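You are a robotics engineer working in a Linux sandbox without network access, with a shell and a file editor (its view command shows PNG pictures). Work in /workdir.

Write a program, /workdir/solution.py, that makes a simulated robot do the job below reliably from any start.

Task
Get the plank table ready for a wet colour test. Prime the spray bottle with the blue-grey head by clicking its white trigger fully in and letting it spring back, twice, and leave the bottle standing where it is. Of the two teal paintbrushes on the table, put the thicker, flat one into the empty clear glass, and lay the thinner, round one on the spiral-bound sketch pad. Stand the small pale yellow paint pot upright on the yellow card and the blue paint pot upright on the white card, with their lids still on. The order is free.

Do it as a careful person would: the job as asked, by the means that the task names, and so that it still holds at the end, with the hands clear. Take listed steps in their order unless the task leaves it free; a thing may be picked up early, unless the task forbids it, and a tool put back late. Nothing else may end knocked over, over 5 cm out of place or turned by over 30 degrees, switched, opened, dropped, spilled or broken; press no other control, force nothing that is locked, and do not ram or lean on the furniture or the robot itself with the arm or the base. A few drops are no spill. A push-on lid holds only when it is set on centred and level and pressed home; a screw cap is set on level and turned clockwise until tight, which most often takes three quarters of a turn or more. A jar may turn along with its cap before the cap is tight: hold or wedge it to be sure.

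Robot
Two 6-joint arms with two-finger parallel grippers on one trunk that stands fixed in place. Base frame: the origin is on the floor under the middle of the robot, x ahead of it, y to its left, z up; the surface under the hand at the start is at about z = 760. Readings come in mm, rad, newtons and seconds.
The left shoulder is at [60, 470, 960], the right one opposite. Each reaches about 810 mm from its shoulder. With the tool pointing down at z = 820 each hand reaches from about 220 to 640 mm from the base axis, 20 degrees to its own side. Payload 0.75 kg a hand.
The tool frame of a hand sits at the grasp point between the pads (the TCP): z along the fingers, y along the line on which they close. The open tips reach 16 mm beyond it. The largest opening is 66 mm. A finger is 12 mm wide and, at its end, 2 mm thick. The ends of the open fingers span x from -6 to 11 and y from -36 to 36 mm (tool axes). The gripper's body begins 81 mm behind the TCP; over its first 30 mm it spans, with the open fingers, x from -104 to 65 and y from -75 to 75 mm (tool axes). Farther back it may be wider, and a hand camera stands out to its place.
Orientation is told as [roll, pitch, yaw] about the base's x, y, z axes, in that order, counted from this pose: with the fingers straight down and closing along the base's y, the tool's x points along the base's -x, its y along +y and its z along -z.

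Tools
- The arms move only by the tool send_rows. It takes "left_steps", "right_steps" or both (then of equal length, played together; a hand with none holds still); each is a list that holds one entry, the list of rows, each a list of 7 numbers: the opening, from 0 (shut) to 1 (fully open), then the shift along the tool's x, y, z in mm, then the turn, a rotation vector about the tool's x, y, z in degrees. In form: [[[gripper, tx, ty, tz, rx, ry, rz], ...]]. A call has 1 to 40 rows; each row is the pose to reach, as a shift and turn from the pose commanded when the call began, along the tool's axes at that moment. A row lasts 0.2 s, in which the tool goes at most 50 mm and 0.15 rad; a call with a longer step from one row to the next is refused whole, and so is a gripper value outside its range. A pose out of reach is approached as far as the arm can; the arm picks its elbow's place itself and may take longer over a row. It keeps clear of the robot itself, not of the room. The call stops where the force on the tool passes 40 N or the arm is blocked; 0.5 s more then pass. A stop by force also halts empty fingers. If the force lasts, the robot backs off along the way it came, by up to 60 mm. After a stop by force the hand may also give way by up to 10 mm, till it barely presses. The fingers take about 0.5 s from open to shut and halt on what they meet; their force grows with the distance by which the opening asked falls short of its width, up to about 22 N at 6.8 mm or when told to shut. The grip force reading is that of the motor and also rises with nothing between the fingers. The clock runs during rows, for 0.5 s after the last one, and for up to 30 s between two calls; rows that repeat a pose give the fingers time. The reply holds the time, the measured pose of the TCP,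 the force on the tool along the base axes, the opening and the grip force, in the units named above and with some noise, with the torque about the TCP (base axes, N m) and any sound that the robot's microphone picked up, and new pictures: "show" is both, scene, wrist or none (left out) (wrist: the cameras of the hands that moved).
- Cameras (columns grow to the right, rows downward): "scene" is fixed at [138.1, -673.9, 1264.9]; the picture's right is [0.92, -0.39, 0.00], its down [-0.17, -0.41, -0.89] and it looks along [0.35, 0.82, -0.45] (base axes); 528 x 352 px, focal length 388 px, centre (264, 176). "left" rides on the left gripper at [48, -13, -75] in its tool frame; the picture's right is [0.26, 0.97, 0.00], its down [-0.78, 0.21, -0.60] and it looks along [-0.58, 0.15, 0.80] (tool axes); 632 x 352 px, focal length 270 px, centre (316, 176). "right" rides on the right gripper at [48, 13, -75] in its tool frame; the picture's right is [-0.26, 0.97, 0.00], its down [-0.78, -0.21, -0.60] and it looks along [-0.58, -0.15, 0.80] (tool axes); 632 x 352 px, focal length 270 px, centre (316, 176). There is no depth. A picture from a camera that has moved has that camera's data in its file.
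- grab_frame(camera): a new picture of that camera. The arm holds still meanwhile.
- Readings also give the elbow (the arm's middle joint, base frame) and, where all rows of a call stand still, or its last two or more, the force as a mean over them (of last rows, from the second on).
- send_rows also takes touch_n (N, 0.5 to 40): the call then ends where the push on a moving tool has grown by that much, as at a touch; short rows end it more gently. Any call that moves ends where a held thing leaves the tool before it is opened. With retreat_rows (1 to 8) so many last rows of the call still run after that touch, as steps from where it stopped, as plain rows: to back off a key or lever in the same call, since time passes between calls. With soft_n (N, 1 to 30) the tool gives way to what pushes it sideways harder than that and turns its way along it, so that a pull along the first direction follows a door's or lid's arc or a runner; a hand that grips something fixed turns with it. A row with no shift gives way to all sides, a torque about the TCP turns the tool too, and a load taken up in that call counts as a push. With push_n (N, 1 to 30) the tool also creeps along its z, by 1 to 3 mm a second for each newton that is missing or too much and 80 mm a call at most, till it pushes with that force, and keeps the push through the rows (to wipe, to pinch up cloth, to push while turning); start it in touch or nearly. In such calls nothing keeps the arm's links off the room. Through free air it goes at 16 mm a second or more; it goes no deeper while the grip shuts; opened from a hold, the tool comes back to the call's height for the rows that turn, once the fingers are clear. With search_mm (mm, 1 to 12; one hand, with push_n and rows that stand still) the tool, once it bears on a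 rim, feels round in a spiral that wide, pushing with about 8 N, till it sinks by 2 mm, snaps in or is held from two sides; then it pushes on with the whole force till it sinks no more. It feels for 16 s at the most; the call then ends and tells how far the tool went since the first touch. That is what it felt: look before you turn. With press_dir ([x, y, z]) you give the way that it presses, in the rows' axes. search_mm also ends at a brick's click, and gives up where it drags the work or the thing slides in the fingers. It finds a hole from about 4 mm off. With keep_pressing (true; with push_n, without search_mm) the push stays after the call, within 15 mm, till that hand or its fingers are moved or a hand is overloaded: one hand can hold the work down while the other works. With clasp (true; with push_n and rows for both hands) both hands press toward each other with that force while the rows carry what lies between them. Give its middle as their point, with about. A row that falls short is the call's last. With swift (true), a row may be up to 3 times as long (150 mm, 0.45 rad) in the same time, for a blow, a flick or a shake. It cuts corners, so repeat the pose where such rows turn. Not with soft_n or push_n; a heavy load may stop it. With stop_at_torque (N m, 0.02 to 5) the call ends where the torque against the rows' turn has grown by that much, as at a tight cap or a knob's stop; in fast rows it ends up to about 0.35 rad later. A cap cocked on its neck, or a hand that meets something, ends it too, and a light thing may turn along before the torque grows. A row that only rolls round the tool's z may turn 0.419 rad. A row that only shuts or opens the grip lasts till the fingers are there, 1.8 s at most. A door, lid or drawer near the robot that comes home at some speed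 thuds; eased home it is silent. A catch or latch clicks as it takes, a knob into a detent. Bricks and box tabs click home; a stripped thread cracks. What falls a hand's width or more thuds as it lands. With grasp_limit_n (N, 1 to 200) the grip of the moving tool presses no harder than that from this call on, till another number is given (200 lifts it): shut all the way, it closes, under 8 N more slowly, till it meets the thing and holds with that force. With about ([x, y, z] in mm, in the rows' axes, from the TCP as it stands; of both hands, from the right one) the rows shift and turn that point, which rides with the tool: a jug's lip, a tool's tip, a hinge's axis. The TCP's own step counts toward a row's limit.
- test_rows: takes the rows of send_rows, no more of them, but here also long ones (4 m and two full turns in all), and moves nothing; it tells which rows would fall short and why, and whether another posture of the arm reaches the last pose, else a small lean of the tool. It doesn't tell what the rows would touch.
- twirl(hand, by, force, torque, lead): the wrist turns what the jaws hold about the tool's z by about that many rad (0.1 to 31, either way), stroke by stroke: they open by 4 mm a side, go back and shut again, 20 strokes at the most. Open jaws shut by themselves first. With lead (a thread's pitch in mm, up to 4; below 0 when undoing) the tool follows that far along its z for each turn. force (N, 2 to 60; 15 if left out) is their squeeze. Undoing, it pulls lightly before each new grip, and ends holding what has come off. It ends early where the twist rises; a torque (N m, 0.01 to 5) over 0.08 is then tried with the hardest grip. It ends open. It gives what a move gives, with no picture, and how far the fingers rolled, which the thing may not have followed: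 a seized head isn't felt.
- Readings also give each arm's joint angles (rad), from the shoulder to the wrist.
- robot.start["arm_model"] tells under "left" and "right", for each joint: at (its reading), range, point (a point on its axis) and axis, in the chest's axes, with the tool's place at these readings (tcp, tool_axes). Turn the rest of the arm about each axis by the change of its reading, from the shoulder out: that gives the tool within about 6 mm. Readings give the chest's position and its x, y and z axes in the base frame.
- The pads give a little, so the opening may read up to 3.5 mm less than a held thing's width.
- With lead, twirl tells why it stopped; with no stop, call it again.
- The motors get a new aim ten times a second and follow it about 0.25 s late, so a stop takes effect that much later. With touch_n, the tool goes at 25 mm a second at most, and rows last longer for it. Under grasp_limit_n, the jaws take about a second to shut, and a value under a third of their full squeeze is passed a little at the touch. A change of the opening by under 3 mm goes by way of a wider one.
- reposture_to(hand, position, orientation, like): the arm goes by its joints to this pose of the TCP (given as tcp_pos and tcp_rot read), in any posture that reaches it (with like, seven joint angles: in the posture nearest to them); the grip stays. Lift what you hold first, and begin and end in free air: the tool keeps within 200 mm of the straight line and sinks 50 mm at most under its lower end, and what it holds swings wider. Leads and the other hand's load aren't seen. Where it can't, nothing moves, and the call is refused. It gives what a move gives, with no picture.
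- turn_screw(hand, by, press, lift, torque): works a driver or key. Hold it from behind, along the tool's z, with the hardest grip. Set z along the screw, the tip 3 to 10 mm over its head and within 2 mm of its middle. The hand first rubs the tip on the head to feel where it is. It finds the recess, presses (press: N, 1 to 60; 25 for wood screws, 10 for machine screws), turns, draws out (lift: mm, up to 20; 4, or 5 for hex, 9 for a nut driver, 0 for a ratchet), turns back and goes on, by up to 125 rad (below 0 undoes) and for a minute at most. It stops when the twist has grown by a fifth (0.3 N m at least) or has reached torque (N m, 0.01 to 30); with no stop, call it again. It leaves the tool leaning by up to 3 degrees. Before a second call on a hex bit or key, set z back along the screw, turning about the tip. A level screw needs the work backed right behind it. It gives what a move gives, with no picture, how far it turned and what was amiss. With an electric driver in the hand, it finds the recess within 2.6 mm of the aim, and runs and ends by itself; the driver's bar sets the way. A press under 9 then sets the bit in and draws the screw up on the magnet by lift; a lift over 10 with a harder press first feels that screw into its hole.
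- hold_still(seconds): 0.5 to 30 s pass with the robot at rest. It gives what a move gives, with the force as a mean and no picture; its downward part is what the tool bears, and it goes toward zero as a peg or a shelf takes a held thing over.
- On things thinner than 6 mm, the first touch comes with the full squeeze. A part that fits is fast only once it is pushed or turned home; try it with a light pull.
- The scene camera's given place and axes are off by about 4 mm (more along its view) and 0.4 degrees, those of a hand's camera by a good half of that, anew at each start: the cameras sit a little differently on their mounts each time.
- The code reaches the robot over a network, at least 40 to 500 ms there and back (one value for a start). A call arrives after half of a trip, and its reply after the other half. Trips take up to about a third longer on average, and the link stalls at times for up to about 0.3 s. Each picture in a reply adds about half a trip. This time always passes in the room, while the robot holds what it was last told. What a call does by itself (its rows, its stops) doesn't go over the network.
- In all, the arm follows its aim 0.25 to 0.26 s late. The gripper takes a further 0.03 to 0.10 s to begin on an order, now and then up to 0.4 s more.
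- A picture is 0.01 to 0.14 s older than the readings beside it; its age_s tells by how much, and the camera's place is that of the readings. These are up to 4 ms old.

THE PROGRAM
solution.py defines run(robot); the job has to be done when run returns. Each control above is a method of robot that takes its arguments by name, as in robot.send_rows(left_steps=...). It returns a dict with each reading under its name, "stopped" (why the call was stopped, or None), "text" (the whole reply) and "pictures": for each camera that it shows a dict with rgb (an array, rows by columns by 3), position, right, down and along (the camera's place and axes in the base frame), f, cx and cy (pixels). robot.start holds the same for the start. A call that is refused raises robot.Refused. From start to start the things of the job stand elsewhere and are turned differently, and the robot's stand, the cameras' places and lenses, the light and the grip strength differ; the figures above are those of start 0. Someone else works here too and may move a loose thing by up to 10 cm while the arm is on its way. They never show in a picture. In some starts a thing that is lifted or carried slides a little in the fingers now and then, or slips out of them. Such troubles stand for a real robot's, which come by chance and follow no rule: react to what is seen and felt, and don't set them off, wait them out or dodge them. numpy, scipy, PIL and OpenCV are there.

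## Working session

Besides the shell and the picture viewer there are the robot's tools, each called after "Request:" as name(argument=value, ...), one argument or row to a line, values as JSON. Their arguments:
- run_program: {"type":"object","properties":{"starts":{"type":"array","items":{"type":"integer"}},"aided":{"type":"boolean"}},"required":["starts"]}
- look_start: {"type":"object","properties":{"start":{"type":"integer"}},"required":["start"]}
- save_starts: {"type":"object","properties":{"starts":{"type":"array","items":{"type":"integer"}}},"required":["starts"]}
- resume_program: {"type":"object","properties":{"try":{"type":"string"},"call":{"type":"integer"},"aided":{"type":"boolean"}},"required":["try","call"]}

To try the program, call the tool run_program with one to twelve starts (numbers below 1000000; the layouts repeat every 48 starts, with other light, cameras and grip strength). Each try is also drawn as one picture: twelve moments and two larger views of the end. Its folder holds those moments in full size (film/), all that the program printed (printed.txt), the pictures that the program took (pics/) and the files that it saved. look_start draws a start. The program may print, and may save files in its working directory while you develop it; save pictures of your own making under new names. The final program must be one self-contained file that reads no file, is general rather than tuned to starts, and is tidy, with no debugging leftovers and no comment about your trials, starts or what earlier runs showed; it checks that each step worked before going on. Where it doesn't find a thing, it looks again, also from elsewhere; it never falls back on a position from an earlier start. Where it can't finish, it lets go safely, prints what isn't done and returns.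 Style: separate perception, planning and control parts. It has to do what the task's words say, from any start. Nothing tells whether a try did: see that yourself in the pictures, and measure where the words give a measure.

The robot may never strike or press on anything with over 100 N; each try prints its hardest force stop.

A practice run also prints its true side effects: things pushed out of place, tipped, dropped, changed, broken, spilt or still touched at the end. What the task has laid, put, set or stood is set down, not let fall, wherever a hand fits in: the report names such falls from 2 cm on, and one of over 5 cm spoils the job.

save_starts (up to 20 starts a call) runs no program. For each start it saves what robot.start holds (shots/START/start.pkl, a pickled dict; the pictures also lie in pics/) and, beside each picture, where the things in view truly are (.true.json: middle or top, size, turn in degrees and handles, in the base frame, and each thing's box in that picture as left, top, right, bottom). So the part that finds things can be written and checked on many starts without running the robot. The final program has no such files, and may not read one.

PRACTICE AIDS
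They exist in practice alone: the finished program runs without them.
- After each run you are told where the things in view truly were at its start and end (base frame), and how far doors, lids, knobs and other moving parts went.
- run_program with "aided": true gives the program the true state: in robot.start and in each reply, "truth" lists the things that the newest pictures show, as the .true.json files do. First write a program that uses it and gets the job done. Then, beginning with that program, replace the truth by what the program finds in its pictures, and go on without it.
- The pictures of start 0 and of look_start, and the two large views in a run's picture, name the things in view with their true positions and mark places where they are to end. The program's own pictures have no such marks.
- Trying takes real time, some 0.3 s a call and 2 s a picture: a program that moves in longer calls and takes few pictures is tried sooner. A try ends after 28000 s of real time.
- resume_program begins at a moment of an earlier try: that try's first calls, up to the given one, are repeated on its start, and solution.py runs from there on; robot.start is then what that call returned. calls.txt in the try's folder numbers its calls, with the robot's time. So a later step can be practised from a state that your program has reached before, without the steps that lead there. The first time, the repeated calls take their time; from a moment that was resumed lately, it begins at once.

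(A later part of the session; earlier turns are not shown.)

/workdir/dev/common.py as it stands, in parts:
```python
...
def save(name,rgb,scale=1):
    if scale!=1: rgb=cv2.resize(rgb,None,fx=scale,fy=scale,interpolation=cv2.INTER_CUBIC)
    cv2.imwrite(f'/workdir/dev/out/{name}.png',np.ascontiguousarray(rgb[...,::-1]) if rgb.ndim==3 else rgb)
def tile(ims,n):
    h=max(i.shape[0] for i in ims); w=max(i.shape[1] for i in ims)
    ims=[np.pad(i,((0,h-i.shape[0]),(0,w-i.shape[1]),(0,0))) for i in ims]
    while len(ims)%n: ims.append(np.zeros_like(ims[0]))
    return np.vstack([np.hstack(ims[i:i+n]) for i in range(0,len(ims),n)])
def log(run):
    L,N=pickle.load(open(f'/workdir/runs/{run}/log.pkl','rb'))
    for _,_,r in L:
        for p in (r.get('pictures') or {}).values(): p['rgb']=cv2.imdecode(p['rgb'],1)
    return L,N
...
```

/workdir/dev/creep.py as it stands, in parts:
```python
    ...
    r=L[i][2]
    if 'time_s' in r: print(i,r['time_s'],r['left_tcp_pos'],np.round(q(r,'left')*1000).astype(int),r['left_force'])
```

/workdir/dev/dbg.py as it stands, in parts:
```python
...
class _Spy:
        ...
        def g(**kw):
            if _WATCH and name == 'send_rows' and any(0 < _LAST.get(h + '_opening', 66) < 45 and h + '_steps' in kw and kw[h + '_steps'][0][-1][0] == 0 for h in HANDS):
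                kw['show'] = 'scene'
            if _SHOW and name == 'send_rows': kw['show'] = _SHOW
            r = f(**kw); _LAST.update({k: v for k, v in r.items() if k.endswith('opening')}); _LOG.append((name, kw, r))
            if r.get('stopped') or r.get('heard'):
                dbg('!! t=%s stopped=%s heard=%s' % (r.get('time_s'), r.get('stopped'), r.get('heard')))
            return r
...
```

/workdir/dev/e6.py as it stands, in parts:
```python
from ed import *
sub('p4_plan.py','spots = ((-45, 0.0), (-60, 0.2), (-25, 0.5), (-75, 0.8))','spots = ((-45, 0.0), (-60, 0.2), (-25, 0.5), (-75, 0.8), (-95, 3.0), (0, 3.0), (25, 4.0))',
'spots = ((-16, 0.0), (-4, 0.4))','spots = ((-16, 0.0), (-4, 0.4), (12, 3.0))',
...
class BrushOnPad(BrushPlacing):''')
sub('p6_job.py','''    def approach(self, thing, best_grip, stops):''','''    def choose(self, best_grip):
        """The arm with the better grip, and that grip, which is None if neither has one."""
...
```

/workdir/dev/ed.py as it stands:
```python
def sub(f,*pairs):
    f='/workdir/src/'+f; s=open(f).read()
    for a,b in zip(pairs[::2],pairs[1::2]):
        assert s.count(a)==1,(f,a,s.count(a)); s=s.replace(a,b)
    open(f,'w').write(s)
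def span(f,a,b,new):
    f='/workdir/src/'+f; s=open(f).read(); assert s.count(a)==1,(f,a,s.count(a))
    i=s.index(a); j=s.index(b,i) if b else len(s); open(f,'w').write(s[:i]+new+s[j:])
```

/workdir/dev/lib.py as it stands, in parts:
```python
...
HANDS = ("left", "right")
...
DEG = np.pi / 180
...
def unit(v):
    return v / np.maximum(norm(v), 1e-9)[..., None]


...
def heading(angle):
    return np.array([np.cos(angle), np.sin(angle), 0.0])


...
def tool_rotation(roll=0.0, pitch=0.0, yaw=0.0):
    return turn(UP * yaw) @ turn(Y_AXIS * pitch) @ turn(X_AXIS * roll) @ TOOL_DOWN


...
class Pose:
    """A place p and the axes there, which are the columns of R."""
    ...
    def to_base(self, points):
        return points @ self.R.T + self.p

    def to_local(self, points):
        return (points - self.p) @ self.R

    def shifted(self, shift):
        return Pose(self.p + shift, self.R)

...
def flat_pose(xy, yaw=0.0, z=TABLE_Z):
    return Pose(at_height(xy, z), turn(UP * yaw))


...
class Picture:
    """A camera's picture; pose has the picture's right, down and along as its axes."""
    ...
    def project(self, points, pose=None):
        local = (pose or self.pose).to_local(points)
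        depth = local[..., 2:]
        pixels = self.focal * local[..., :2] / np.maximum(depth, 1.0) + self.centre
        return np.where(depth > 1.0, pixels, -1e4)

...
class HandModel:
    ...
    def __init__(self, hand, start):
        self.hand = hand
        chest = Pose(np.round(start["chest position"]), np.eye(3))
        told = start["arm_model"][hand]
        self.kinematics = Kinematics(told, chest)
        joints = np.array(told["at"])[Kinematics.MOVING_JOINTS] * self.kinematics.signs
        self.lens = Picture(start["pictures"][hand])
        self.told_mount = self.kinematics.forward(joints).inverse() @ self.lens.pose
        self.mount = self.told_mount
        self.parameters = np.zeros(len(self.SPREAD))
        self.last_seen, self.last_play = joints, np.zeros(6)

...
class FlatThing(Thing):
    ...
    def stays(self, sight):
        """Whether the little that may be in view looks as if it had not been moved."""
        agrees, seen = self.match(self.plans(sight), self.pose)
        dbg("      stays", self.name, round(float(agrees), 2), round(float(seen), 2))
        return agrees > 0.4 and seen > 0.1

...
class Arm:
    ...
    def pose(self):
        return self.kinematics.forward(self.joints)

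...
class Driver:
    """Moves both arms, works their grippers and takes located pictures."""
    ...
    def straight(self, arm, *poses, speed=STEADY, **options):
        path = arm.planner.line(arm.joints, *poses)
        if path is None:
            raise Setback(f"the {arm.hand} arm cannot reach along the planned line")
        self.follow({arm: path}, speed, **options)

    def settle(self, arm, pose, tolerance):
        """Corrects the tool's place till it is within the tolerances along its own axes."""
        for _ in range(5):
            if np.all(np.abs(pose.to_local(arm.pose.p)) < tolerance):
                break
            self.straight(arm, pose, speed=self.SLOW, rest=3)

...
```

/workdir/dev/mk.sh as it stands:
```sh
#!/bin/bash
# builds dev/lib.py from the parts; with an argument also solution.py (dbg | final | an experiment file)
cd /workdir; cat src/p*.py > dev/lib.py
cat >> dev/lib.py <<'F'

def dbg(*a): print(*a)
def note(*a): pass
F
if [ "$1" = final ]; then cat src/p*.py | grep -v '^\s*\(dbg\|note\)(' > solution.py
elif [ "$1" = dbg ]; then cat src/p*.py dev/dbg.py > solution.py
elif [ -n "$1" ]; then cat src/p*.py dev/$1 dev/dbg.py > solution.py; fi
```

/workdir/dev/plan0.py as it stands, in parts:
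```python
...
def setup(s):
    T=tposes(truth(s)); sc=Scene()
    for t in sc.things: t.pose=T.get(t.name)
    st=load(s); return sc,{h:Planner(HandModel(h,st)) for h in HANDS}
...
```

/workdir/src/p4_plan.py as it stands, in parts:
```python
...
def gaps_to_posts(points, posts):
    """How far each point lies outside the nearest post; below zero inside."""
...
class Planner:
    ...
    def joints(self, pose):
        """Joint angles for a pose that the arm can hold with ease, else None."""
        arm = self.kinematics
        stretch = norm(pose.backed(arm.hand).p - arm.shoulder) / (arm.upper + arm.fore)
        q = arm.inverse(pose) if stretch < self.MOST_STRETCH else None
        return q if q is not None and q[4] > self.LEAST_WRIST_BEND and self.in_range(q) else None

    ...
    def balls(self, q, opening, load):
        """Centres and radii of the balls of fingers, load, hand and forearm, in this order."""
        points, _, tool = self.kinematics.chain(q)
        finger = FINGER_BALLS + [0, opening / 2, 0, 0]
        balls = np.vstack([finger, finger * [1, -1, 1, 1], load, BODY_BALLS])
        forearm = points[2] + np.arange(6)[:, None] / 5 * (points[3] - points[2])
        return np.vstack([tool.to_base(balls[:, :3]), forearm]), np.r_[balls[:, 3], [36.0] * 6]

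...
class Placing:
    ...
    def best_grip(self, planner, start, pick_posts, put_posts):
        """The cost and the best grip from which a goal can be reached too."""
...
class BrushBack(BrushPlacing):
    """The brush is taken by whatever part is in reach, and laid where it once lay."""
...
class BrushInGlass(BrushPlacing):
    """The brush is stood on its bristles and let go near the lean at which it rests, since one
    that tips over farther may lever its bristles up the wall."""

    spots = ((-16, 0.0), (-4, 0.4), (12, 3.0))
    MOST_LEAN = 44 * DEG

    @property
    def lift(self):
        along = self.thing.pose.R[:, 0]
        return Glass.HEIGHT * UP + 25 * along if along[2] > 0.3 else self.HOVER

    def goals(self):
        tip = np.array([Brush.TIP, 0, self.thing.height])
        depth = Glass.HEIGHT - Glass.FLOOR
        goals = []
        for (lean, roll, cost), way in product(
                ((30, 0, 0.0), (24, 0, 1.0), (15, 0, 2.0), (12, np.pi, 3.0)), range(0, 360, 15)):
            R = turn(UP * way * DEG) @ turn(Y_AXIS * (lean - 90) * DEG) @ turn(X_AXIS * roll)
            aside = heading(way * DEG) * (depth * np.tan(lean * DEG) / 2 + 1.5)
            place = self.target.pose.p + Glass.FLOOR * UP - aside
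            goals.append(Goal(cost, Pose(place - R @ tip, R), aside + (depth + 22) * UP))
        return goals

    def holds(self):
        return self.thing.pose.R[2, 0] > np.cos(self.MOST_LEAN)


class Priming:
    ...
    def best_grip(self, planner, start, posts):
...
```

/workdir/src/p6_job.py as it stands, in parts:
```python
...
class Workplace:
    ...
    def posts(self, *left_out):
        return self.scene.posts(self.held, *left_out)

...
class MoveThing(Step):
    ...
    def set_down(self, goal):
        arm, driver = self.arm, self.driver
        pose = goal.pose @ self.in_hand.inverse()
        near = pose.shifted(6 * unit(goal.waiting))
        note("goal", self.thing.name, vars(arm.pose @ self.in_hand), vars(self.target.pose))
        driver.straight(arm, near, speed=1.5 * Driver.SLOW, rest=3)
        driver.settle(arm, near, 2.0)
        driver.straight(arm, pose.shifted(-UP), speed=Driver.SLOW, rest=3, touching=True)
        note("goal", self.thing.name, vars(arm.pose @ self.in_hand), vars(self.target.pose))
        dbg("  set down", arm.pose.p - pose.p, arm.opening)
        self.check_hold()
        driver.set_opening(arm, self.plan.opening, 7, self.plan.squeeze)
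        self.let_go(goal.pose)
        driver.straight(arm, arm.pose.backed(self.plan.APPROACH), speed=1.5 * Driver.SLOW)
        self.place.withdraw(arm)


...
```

Request:
run_program(
  starts=[1010,1013,1016,1019],
)

```text
start 1010: the program ran to its end; ended at 1039 s after 343 calls; force stops 0; side effects: none; picture: runs/024_start1010/film.png
truly, at the start (base frame, mm): spray bottle trigger middle [485.0, 78.0, 928.0], turned to -0.0 degrees (shut 0.0, open 20.0); flat paintbrush middle [425.0, 334.0, 767.0], turned -8.0 degrees; mixing glass middle [661.0, 174.0, 797.0], turned -171.0 degrees; round paintbrush middle [453.0, -230.0, 764.0], turned 150.0 degrees; sketch pad middle [618.0, -86.0, 769.0], turned 8.0 degrees; paint pot middle [450.0, 200.0, 770.0], turned 90.0 degrees; painting card middle [390.0, 180.0, 760.0], turned 90.0 degrees; paint pot middle [470.0, -90.0, 770.0], turned 90.0 degrees; painting card middle [376.0, 11.0, 760.0], turned -97.0 degrees; water spray bottle middle [485.0, 51.0, 864.0], turned 90.0 degrees; paint pot lid middle [450.0, 200.0, 781.0], turned 90.0 degrees; paint pot lid middle [470.0, -90.0, 781.0], turned 90.0 degrees; paint pot lid middle [420.0, -315.0, 781.0], turned -69.0 degrees; paint pot middle [420.0, -315.0, 770.0], turned -69.0 degrees; top page middle [617.0, -89.0, 772.0], turned to -0.0 degrees (shut 0.0, open 182.0)
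truly, at the end (base frame, mm): spray bottle trigger middle [485.0, 78.0, 928.0], turned to -0.0 degrees (shut 0.0, open 20.0); flat paintbrush middle [668.0, 165.0, 847.0], turned -57.0 degrees; mixing glass middle [650.0, 190.0, 797.0], turned -179.0 degrees; round paintbrush middle [618.0, -96.0, 776.0], turned 53.0 degrees; sketch pad middle [620.0, -86.0, 769.0], turned 9.0 degrees; paint pot middle [403.0, 179.0, 771.0], turned 58.0 degrees; painting card middle [400.0, 178.0, 760.0], turned 91.0 degrees; paint pot middle [376.0, 11.0, 771.0], turned 136.0 degrees; painting card middle [376.0, 11.0, 760.0], turned -97.0 degrees; paint pot lid middle [450.0, -500.0, 781.0], turned 90.0 degrees; paint pot lid middle [425.0, -440.0, 781.0], turned 157.0 degrees; paint pot middle [425.0, -440.0, 770.0], turned 157.0 degrees; ink pad middle [415.0, -595.0, 766.0], turned 94.0 degrees; paint pot lid middle [455.0, -380.0, 781.0], turned -136.0 degrees; paint pot middle [455.0, -380.0, 770.0], turned -136.0 degrees; paint pot lid middle [420.0, -315.0, 781.0], turned -69.0 degrees
truly, parts that move: spray bottle trigger turns from 0 (shut) to 20 (open) degrees: -0 at the start, -0 to -0 on the way, -0 at the end; top page turns from 0 (shut) to 182 (open) degrees: -0 at the start, -0 to -0 on the way, -0 at the end; sharpener crank turns from 0 (shut) to 360 (open) degrees: 0 at the start, 0 to 0 on the way, 0 at the end
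jolt yellow pot [ 23. -38.]
jolt yellow card [ 45. -54.]
slip yellow pot [428. 211. 805.]
Setback in the step to stand the yellow pot on the yellow card: emulated slip.
jolt blue pot [ 22. -46.]
jolt white card [-2. 70.]
jolt sketch pad [ 21. -62.]
slip round brush [ 634. -139.  839.]
Setback in the step to lay the round brush on the sketch pad: emulated slip.
jolt flat brush [  3. -40.]
slip flat brush [627. 159. 930.]
Setback in the step to put the flat brush into the glass: emulated slip.
All steps are done.
cpu 250.3

start 1013: the program ran to its end; ended at 1004 s after 329 calls; force stops 0; side effects: none; picture: runs/024_start1013/film.png
truly, at the start (base frame, mm): spray bottle trigger middle [485.0, 78.0, 928.0], turned to -0.0 degrees (shut 0.0, open 20.0); flat paintbrush middle [497.0, 287.0, 767.0], turned -90.0 degrees; mixing glass middle [596.0, 166.0, 797.0], turned -166.0 degrees; round paintbrush middle [453.0, -230.0, 764.0], turned 150.0 degrees; sketch pad middle [671.0, -126.0, 769.0], turned -91.0 degrees; paint pot middle [450.0, 200.0, 770.0], turned 90.0 degrees; painting card middle [390.0, 180.0, 760.0], turned 90.0 degrees; paint pot middle [470.0, -90.0, 770.0], turned 90.0 degrees; painting card middle [390.0, -100.0, 760.0], turned 90.0 degrees; water spray bottle middle [485.0, 51.0, 864.0], turned 90.0 degrees; paint pot lid middle [470.0, -90.0, 781.0], turned 90.0 degrees; paint pot lid middle [450.0, 200.0, 781.0], turned 90.0 degrees; paint pot lid middle [420.0, -315.0, 781.0], turned -69.0 degrees; paint pot middle [420.0, -315.0, 770.0], turned -69.0 degrees; paint pot lid middle [455.0, -380.0, 781.0], turned -136.0 degrees
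truly, at the end (base frame, mm): spray bottle trigger middle [485.0, 78.0, 928.0], turned to -0.0 degrees (shut 0.0, open 20.0); flat paintbrush middle [603.0, 136.0, 848.0], turned -77.0 degrees; mixing glass middle [596.0, 166.0, 797.0], turned -166.0 degrees; round paintbrush middle [660.0, -126.0, 776.0], turned 42.0 degrees; sketch pad middle [671.0, -126.0, 769.0], turned -92.0 degrees; paint pot middle [392.0, 180.0, 771.0], turned 90.0 degrees; painting card middle [390.0, 180.0, 760.0], turned 90.0 degrees; paint pot middle [397.0, -44.0, 771.0], turned 99.0 degrees; painting card middle [395.0, -50.0, 760.0], turned 93.0 degrees; paint pot lid middle [450.0, -500.0, 781.0], turned 90.0 degrees; paint pot lid middle [425.0, -440.0, 781.0], turned 157.0 degrees; paint pot middle [450.0, -500.0, 770.0], turned 90.0 degrees; paint pot middle [425.0, -440.0, 770.0], turned 157.0 degrees; ink pad middle [415.0, -595.0, 766.0], turned 94.0 degrees; paint pot lid middle [455.0, -380.0, 781.0], turned -136.0 degrees; paint pot middle [455.0, -380.0, 770.0], turned -136.0 degrees
truly, parts that move: spray bottle trigger turns from 0 (shut) to 20 (open) degrees: -0 at the start, -0 to -0 on the way, -0 at the end; top page turns from 0 (shut) to 182 (open) degrees: -0 at the start, -0 to -0 on the way, -0 at the end; sharpener crank turns from 0 (shut) to 360 (open) degrees: 0 at the start, 0 to 0 on the way, 0 at the end
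jolt blue pot [ 62. -35.]
slip blue pot [427. -96. 796.]
Setback in the step to stand the blue pot on the white card: emulated slip.
jolt round brush [-35. -40.]
slip round brush [ 621. -122.  870.]
Setback in the step to lay the round brush on the sketch pad: emulated slip.
slip flat brush [554. 134. 918.]
Setback in the step to put the flat brush into the glass: emulated slip.
All steps are done.
cpu 242.3

start 1016: the program ran to its end; ended at 731 s after 258 calls; force stops 0; side effects: none; picture: runs/024_start1016/film.png
truly, at the start (base frame, mm): spray bottle trigger middle [485.0, 128.0, 928.0], turned to -0.0 degrees (shut 0.0, open 20.0); flat paintbrush middle [620.0, 328.0, 767.0], turned -32.0 degrees; mixing glass middle [598.0, 217.0, 797.0], turned 109.0 degrees; round paintbrush middle [427.0, -159.0, 764.0], turned -16.0 degrees; sketch pad middle [645.0, -109.0, 769.0], turned 6.0 degrees; paint pot middle [450.0, 250.0, 770.0], turned 90.0 degrees; painting card middle [420.0, 352.0, 760.0], turned -10.0 degrees; paint pot middle [470.0, -40.0, 770.0], turned 90.0 degrees; painting card middle [381.0, -25.0, 760.0], turned 109.0 degrees; water spray bottle middle [485.0, 101.0, 864.0], turned 90.0 degrees; paint pot lid middle [470.0, -40.0, 781.0], turned 90.0 degrees; paint pot lid middle [450.0, 250.0, 781.0], turned 90.0 degrees; paint pot lid middle [420.0, -265.0, 781.0], turned -69.0 degrees; paint pot middle [420.0, -265.0, 770.0], turned -69.0 degrees; paint pot lid middle [455.0, -330.0, 781.0], turned -136.0 degrees; paint pot middle [455.0, -330.0, 770.0], turned -136.0 degrees
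truly, at the end (base frame, mm): spray bottle trigger middle [485.0, 128.0, 928.0], turned to -0.0 degrees (shut 0.0, open 20.0); flat paintbrush middle [606.0, 187.0, 847.0], turned -77.0 degrees; mixing glass middle [598.0, 217.0, 797.0], turned 109.0 degrees; round paintbrush middle [651.0, -114.0, 776.0], turned 51.0 degrees; sketch pad middle [645.0, -109.0, 769.0], turned 6.0 degrees; paint pot middle [462.0, 337.0, 771.0], turned 124.0 degrees; painting card middle [461.0, 337.0, 760.0], turned -11.0 degrees; paint pot middle [382.0, -26.0, 771.0], turned 76.0 degrees; painting card middle [381.0, -25.0, 760.0], turned 109.0 degrees; ink pad middle [415.0, -545.0, 766.0], turned 94.0 degrees; paint pot lid middle [450.0, -450.0, 781.0], turned 90.0 degrees; paint pot lid middle [425.0, -390.0, 781.0], turned 157.0 degrees; paint pot middle [450.0, -450.0, 770.0], turned 90.0 degrees; paint pot middle [425.0, -390.0, 770.0], turned 157.0 degrees; paint pot lid middle [455.0, -330.0, 781.0], turned -136.0 degrees; paint pot lid middle [462.0, 337.0, 781.0], turned 124.0 degrees
truly, parts that move: spray bottle trigger turns from 0 (shut) to 20 (open) degrees: -0 at the start, -0 to -0 on the way, -0 at the end; top page turns from 0 (shut) to 182 (open) degrees: -0 at the start, -0 to -0 on the way, -0 at the end; sharpener crank turns from 0 (shut) to 360 (open) degrees: 0 at the start, 0 to 0 on the way, 0 at the end
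jolt yellow pot [-13.  68.]
jolt yellow card [-44.  35.]
slip yellow pot [443. 266. 794.]
Setback in the step to stand the yellow pot on the yellow card: emulated slip.
jolt white card [72.  9.]
slip blue pot [458. -41. 812.]
Setback in the step to stand the blue pot on the white card: emulated slip.
jolt round brush [-85.  11.]
jolt sketch pad [-53.  -3.]
slip round brush [ 609. -134.  822.]
Setback in the step to lay the round brush on the sketch pad: emulated slip.
jolt flat brush [52. 36.]
slip flat brush [610. 234. 873.]
Setback in the step to put the flat brush into the glass: emulated slip.
All steps are done.
cpu 133.8

start 1019: the program ran to its end; ended at 585 s after 191 calls; force stops 0; side effects: none; picture: runs/024_start1019/film.png
truly, at the start (base frame, mm): spray bottle trigger middle [535.0, 78.0, 928.0], turned to -0.0 degrees (shut 0.0, open 20.0); flat paintbrush middle [483.0, 279.0, 767.0], turned 7.0 degrees; mixing glass middle [692.0, 234.0, 797.0], turned -36.0 degrees; round paintbrush middle [503.0, -230.0, 764.0], turned 143.0 degrees; sketch pad middle [609.0, -182.0, 769.0], turned -180.0 degrees; paint pot middle [500.0, 200.0, 770.0], turned 90.0 degrees; painting card middle [440.0, 180.0, 760.0], turned 90.0 degrees; paint pot middle [520.0, -90.0, 770.0], turned 90.0 degrees; painting card middle [440.0, -100.0, 760.0], turned 90.0 degrees; paint pot lid middle [500.0, 200.0, 781.0], turned 90.0 degrees; water spray bottle middle [535.0, 51.0, 864.0], turned 90.0 degrees; paint pot lid middle [520.0, -90.0, 781.0], turned 90.0 degrees; paint pot lid middle [470.0, -315.0, 781.0], turned -69.0 degrees; paint pot middle [470.0, -315.0, 770.0], turned -69.0 degrees; top page middle [610.0, -180.0, 772.0],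 turned to -0.0 degrees (shut 0.0, open 182.0); paint pot lid middle [505.0, -380.0, 781.0], turned -136.0 degrees
truly, at the end (base frame, mm): spray bottle trigger middle [535.0, 78.0, 928.0], turned to -0.0 degrees (shut 0.0, open 20.0); flat paintbrush middle [722.0, 243.0, 848.0], turned 15.0 degrees; mixing glass middle [692.0, 234.0, 797.0], turned -36.0 degrees; round paintbrush middle [605.0, -182.0, 776.0], turned -134.0 degrees; sketch pad middle [609.0, -182.0, 769.0], turned -180.0 degrees; paint pot middle [439.0, 183.0, 771.0], turned 95.0 degrees; painting card middle [440.0, 180.0, 760.0], turned 90.0 degrees; paint pot middle [440.0, -100.0, 771.0], turned 98.0 degrees; painting card middle [440.0, -100.0, 760.0], turned 90.0 degrees; paint pot lid middle [475.0, -440.0, 781.0], turned 157.0 degrees; paint pot lid middle [500.0, -500.0, 781.0], turned 90.0 degrees; ink pad middle [465.0, -595.0, 766.0], turned 94.0 degrees; paint pot middle [475.0, -440.0, 770.0], turned 157.0 degrees; paint pot middle [500.0, -500.0, 770.0], turned 90.0 degrees; paint pot lid middle [505.0, -380.0, 781.0], turned -136.0 degrees; paint pot middle [505.0, -380.0, 770.0], turned -136.0 degrees
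truly, parts that move: spray bottle trigger turns from 0 (shut) to 20 (open) degrees: -0 at the start, -0 to -0 on the way, -0 at the end; top page turns from 0 (shut) to 182 (open) degrees: -0 at the start, -0 to -0 on the way, -0 at the end; sharpener crank turns from 0 (shut) to 360 (open) degrees: 0 at the start, 0 to 0 on the way, 0 at the end
jolt yellow pot [ 72. -13.]
jolt yellow card [39. 32.]
slip yellow pot [493. 203. 795.]
Setback in the step to stand the yellow pot on the yellow card: emulated slip.
slip blue pot [482. -89. 793.]
Setback in the step to stand the blue pot on the white card: emulated slip.
jolt round brush [-87.   3.]
All steps are done.
cpu 93.7
```

```bash
cd /workdir/runs; f(){ grep -v '      ' $1/dbg.txt | sed 's/array//g; s/  */ /g' | cut -c1-130; }; f 024_start1013 | sed -n '/===== stand the blue/,/===== lay/p' | grep 'found white\|SLIP\|JOLT\|grasped\|set down\|SETB\|found blue' | head -20; echo; f 024_start1016 | sed -n '/===== stand the yellow/,/===== stand the blue/p' | grep 'found yellow\|SLIP\|JOLT\|grasped\|set down\|SETB' | head -24; echo;  f 024_start1010 | sed -n '/===== put the flat/,/===== final/p' | grep 'found\|SLIP\|JOLT\|grasped\|set down\|SETB' | head -30
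```

```text
[43] JOLT blue pot
[48] found blue pot None
[50] found blue pot None
[52] found blue pot None
[55] found blue pot None
[77] found blue pot (([470., -95., 760.]), 0, 'moved', ([0., 0., 0.]))
[79] found blue pot (([470., -94., 760.]), 0, 'moved', ([0., 1., 0.]))
[81] found blue pot (([470., -94., 760.]), 0, 'moved', ([0., 0., 0.]))
[87] grasped 38.7 7.3 [-1.3 -1.7 4. ]
[89] SLIP
[91] SETBACK emulated slip
[97] found blue pot (([429., -96., 760.]), 0, 'moved', ([3.1, 0.2, 0. ]))
[99] found blue pot (([429., -96., 760.]), 0, 'moved', ([0., 0., 0.]))
[101] found blue pot (([429., -96., 760.]), 0, 'moved', ([0., 0., 0.]))
[104] grasped 37.6 6.6 [-0.2 -0.5 2.6]
[110] set down [1.2 1.9 0.3] 37.6
[114] found white card (([396., -45., 760.]), 92, 'moved', ([ 5.5, 58.8, 0. ]))
[114] found blue pot (([ 392., -102., 760.]), 0, 'moved', ([1.5, 1.8, 0. ]))
[136] found blue pot (([ 391., -101., 760.]), 0, 'moved', ([-1., 1., 0.]))
[138] found blue pot (([ 392., -102., 760.]), 0, 'moved', ([ 1., -1., 0.]))

[23] JOLT yellow pot
[25] found yellow pot (([448., 250., 760.]), 0, 'moved', ([ 13. , -67.1, 0. ]))
[27] found yellow pot (([448., 250., 760.]), 0, 'moved', ([0., 0., 0.]))
[29] found yellow pot (([448., 249., 760.]), 0, 'moved', ([ 0., -1., 0.]))
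[31] found yellow pot (([448., 249., 760.]), 0, 'moved', ([0., 0., 0.]))
[34] grasped 40.9 5.8 [-1.1 -1.7 0.3]
[35] JOLT yellow card
[36] SLIP
[38] SETBACK emulated slip
[43] found yellow pot (([443., 265., 760.]), 0, 'moved', ([ 1., -2., 0.]))
[45] found yellow pot (([443., 265., 760.]), 0, 'moved', ([0., 0., 0.]))
[47] found yellow pot (([443., 265., 760.]), 0, 'moved', ([0., 0., 0.]))
[50] grasped 38.0 5.9 [1.2 0.4 2. ]
[56] found yellow card (([459.5, 337. , 760. ]), 168, 'moved', ([ 84.5, -49.1, 0. ]))
[60] found yellow card (([459.8, 335. , 760. ]), 170, 'moved', ([ 0.2, -2. , 0. ]))
[68] set down [ 0. -0.8 -0. ] 37.8
[72] found yellow card (([459.2, 334.8, 760. ]), 169, 'moved', ([-0.5, -0.2, 0. ]))
[72] found yellow pot (([460., 336., 760.]), 0, 'moved', ([0.2, 1. , 0. ]))

[178] JOLT flat brush
[183] found flat brush (([462. , 323.8, 760. ]), -9, 'moved', ([-4. , 40.5, 0. ]))
[186] found flat brush (([462.5, 323.8, 760. ]), -9, 'moved', ([0.5, 0. , 0. ]))
[188] found flat brush (([462. , 323.8, 760. ]), -9, 'moved', ([-0.5, 0. , 0. ]))
[190] found flat brush (([462. , 323.8, 760. ]), -9, 'moved', ([0., 0., 0.]))
[194] grasped 10.6 16.2 [-0.8 -2.5 -3.8]
[197] SLIP
[199] SETBACK emulated slip
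[203] found flat brush None
[205] found flat brush None
[208] found flat brush None
[230] found flat brush (([390.8, 108. , 760. ]), -84, 'moved', ([-0.2, 0.5, 0. ]))
[233] found flat brush (([391. , 107.2, 760. ]), -84, 'moved', ([ 0.2, -0.8, 0. ]))
[235] found flat brush (([390.8, 108.8, 760. ]), -84, 'moved', ([-0.2, 1.5, 0. ]))
[239] grasped 11.0 13.0 [-4.4 -0.3 -4.1]
[247] found glass (([662., 166., 760.]), 0, 'moved', ([ 0., -1., 0.]))
[255] set down [1.6 0.3 5. ] 10.9
[268] found glass (([651., 183., 760.]), 0, 'moved', ([-11., 17., 0.]))
[268] found flat brush (([683.6, 136.9, 870.5]), -58, 'moved', ([-3.5, 13.4, -6.6]))
```

```bash
cd /workdir/dev; python - <<'F'
from common import *
import lib
rows=[]
for run,pt,calls in (('024_start1013',(392,-75,760),(0,88,89,105,106,108)),('024_start1016',(440,340,760),(0,35,36,51,52,54))):
    L,N=log(run); sc=[i for i,(n,kw,r) in enumerate(L) if 'scene' in (r.get('pictures') or {})]; print(sc[:16])
    for i in sc[:7]:
        d=L[i][2]['pictures']['scene']; u,v=lib.Picture(d).project(np.array([pt],float))[0].astype(int)
        im=np.pad(d['rgb'],((60,60),(60,60),(0,0)))[v+25:v+85,u+5:u+115]; im=cv2.resize(im,None,fx=1.6,fy=1.6,interpolation=cv2.INTER_CUBIC); cv2.putText(im,str(i),(2,14),0,.5,(255,0,0),1); rows.append(im)
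save('a',tile(rows,7))
F
grep -v '      flat' ../runs/024_start1010/dbg.txt | sed 's/array//g; s/  */ /g' | cut -c1-120 | awk -F'[][]' '$2>=247 && $2<=262' | grep 'move\|aloft'; grep 'stays' ../runs/024_start1013/dbg.txt | head -4
```

```text
[0, 31, 32, 34, 35, 36, 37, 38, 88, 89, 105, 106, 108, 109, 110, 144]
[0, 35, 36, 51, 52, 54, 55, 64, 65, 67, 68, 83, 84, 99, 100, 109]
[247] found glass (([662., 166., 760.]), 0, 'moved', ([ 0., -1., 0.]))
[248] aloft [4.9 0. ] 0.69
[250] move left [674.8 140.6 887.8] err [-0.4 -3.5 6.5] open 10.9
[251] move left [675.2 140.2 887.2] err [-0.1 -3.9 6. ] open 10.9
[252] move left [673.6 140.6 886.7] err [-1.6 -3.5 5.5] open 10.9
[253] move left [674.4 142. 884.8] err [-0.8 -2.2 3.5] open 10.9
[254] move left [675.2 145. 880.7] err [-0. 0.9 -0.6] open 10.9
[255] move left [676.1 145.6 880.4] err [1.6 0.3 6. ] open 10.9
[257] move left [645.1 212.3 887.1] err [ 0.4 6.6 -7.1] open 29.9
[258] move left [618.6 255.6 919.9] err [-0.4 -0.2 0.7] open 29.9
[261] move right [ 338.5 -519.9 1049.7] err [-1.5 0.1 -0.3] open 66.1
[33]       stays yellow card 0.91 0.45
[107]       stays white card 0.42 0.31
[146]       stays white card 0.64 0.46
[192]       stays sketch pad 0.83 0.42
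```

View /workdir/dev/out/a.png

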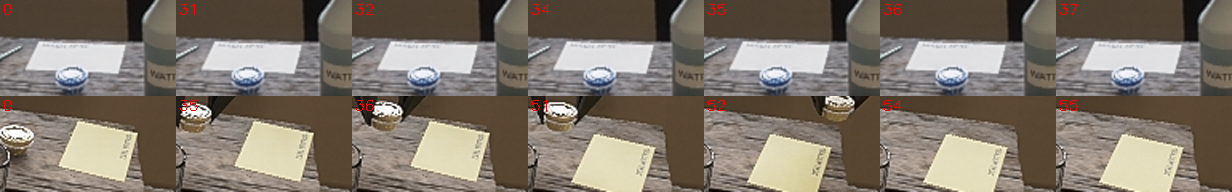

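```bash
cd /workdir/runs; cat 02[03]_*/dbg.txt 024_start1019/dbg.txt | grep '  stays' | awk '{printf "%s %s/%s\n",$3,$(NF-1),$NF}' | sort | awk '{a[$1]=a[$1]" "$2} END{for(k in a) print k,a[k]}'; grep '  stays' 024_start101[036]/dbg.txt | awk '{printf "%s %s/%s; ",$3,$(NF-1),$NF}'; cd ../dev; python - <<'F'
from common import *
import lib
rows=[]
L,N=log('024_start1013')
for i in (38,88,89,105,106,108,110):
    d=L[i][2]['pictures']['scene']; u,v=lib.Picture(d).project(np.array([(392,-75,760)],float))[0].astype(int)
    im=np.pad(d['rgb'],((60,60),(60,60),(0,0)))[v+25:v+85,u+5:u+115]; im=cv2.resize(im,None,fx=1.6,fy=1.6,interpolation=cv2.INTER_CUBIC); cv2.putText(im,str(i),(2,14),0,.5,(255,0,0),1); rows.append(im)
w=[cv2.resize(L[i][2]['pictures'][L[i][1]['camera']]['rgb'],(410,228)) for i in (97,107,146)]
save('a',tile([tile(rows,7),tile(w,3)],1)[:-0 or None][np.r_[0:96,228:456]])
F
```

```text
yellow  0.06/0.25 0.82/0.22 0.83/0.21 0.85/0.24 0.88/0.25 0.88/0.26 0.88/0.29 0.88/0.3 0.88/0.47 0.89/0.25 0.9/0.23 0.9/0.23 0.91/0.26 0.92/0.23 0.92/0.28 0.93/0.3
white  0.02/0.44 0.78/0.26 0.8/0.28 0.81/0.28 0.81/0.4 0.82/0.37 0.83/0.39 0.84/0.32 0.85/0.38 0.86/0.38 0.86/0.45 0.87/0.3 0.87/0.46 0.88/0.31 0.91/0.45
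sketch  0.67/0.32 0.74/0.41 0.76/0.42 0.78/0.41 0.79/0.4 0.8/0.3 0.8/0.38 0.8/0.44 0.82/0.29 0.82/0.32 0.82/0.42 0.83/0.5 0.87/0.36 0.87/0.4 0.9/0.35
yellow -0.17/0.45; yellow 0.88/0.47; white 0.24/0.29; white 0.92/0.26; sketch 0.77/0.44; yellow 0.34/0.41; yellow 0.94/0.42; yellow 0.91/0.45; white 0.42/0.31; white 0.64/0.46; sketch 0.83/0.42; yellow -0.23/0.35; yellow 0.93/0.47; white -0.26/0.5; white 0.89/0.47; sketch 0.22/0.41; sketch 0.87/0.34; 
```

View /workdir/dev/out/a.png

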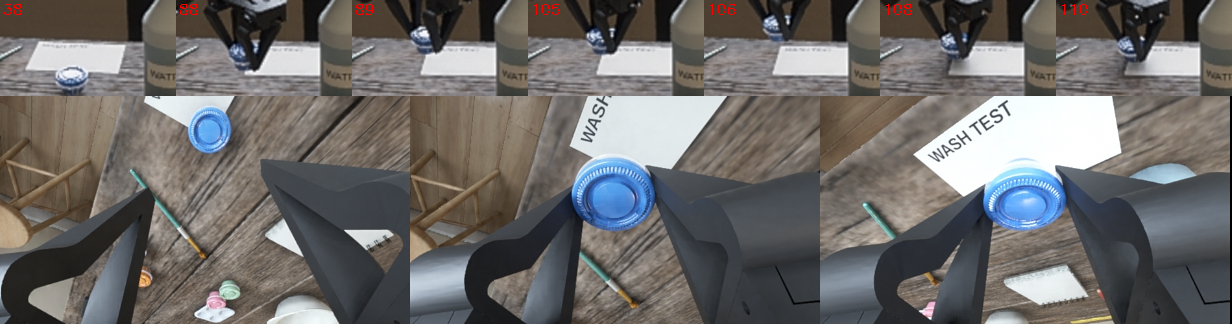

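```bash
cd /workdir/dev; sed -i 's/return agrees > 0.4 and seen > 0.1/return agrees > self.least_agreement and seen > 0.1/' ../src/p3_detect.py; grep -l 'stays white card 0.02' ../runs/*/dbg.txt; grep -h -A14 'stays white card 0.02' ../runs/*/dbg.txt | grep found | cut -c1-120; python - <<'F'
from common import *
import lib
rows=[]
L,N=log('024_start1010')
for i in (249,250,251,253,254,255):
    if 'scene' not in (L[i][2].get('pictures') or {}): continue
    d=L[i][2]['pictures']['scene']; u,v=lib.Picture(d).project(np.array([(661,174,850)],float))[0].astype(int)
    im=np.pad(d['rgb'],((70,70),(70,70),(0,0)))[v+15:v+125,u+35:u+105]; im=cv2.resize(im,None,fx=3,fy=3,interpolation=cv2.INTER_CUBIC); cv2.putText(im,str(i),(2,14),0,.5,(255,0,0),1); rows.append(im)
    print(i,L[i][2]['left_force'],L[i][2]['left_tcp_rot'])
save('a',tile(rows,6))
for n in N:
    if n[1]=='goal' and n[2]=='flat brush':
        b=lib.Pose(**n[3]); g=lib.Pose(**n[4]); print(n[0],'tip',g.to_local(b.to_base(np.array([-130,0,7.]))),'axis',b.R[:,0].round(2)*100)
F
grep 'choose' ../runs/024_start1010/dbg.txt | tail -2
```

```text
../runs/023_start27/dbg.txt
[96]   found white card (array([379. , -67.5, 760. ]), 90, 'moved', array([0., 2., 0.]))
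249 [6.2, -2.8, 5.6] [0.119, -0.995, -1.229]
250 [8.8, -3.3, 6.4] [0.12, -1.002, -1.226]
251 [9.6, -5.1, 7.9] [0.127, -1.007, -1.232]
253 [4.0, -4.9, 10.6] [0.117, -1.0, -1.223]
254 [7.3, -6.0, 9.1] [0.124, -0.99, -1.23]
255 [10.8, -5.6, 12.2] [0.124, -1.004, -1.225]
248 tip [  3.4  -1.1 102.7] axis [ 24. -43.  87.]
255 tip [-8.4 18.5 12.5] axis [ 25. -43.  87.]
[230] choose left 3.2
[289] choose left 0.2
```

View /workdir/dev/out/a.png

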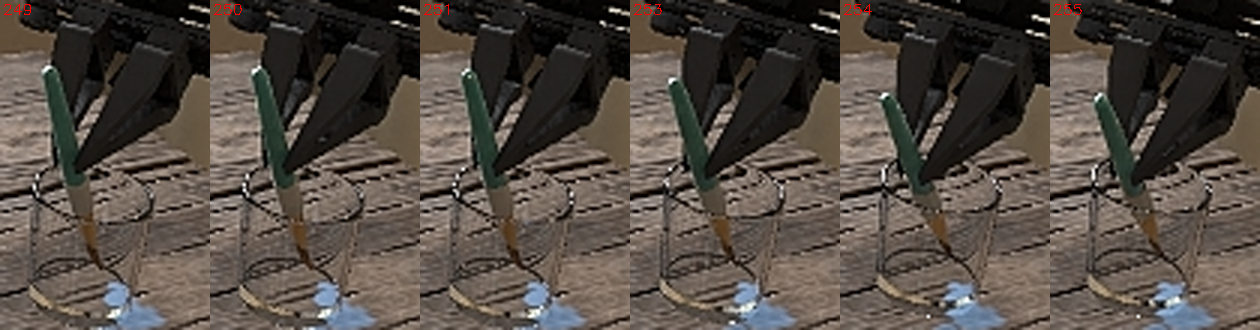

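```bash
cd /workdir/dev; cat > e7.py <<'F'
from ed import *
sub('p4_plan.py','((30, 0, 0.0), (24, 0, 1.0), (15, 0, 2.0), (12, np.pi, 3.0))','((22, 0, 0.0), (14, 0, 0.7), (27, 0, 1.2), (10, np.pi, 2.5))',
'(depth * np.tan(lean * DEG) / 2 + 1.5)','depth * np.tan(lean * DEG) / 2',
'''    """The brush is stood on its bristles and let go near the lean at which it rests, since one
    that tips over farther may lever its bristles up the wall."""
''','''    """The brush is stood on its bristles, leaning but clear of wall and rim, and then let go.

    One that ends leaning farther than MOST_LEAN has its bristles up the wall and may tip out.
    """
''')
sub('p6_job.py','''        driver.straight(arm, near, speed=1.5 * Driver.SLOW, rest=3)
        driver.settle(arm, near, 2.0)
''','''        driver.straight(arm, near, speed=1.5 * Driver.SLOW, rest=3)
''','near = pose.shifted(6 * unit(goal.waiting))','near = pose.shifted(10 * unit(goal.waiting))')
F
python e7.py; ./mk.sh dbg; cat > t6.py <<'F'
from plan0 import *
import collections
rng=np.random.default_rng(1); C=collections.Counter()
for s in range(0,40,2):
    sc,PL=setup(s); b=sc.flat_brush; home=b.pose
    q0={h:PL[h].joints(Pose(np.array([300,sg*480,1040.]),tool_rotation())) for h,sg in zip(HANDS,(1,-1))}
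    for k in range(6):
        while True:
            a=rng.uniform(0,7); mid=sc.glass.pose.p+rng.uniform(50,170)*heading(rng.uniform(0,7))
            b.pose=flat_pose(mid+35*heading(a),a)
            if gaps_to_posts(b.balls(b.pose)[:,:3],posts(sc,b)).min()>8 and mid[1]<sc.bottle.pose.p[1]+330: break
        def ok(m): return any(m.best_grip(PL[h],q0[h],posts(sc,b),posts(sc,b,m.target))[1] is not None for h in HANDS)
        C['direct' if ok(BrushInGlass(b,sc.glass)) else 'back' if ok(BrushBack(b,home)) else 'none']+=1
print(C)
F
timeout 280 python t6.py; timeout 280 python plan0.py | awk -F'|' '/NONE/{print} {split($5,a," "); n[a[5]]++} END{for(k in n) print k,n[k]}'
```

```text
Counter({'direct': 58, 'none': 44, 'back': 18})
L14 1
L22 39
```

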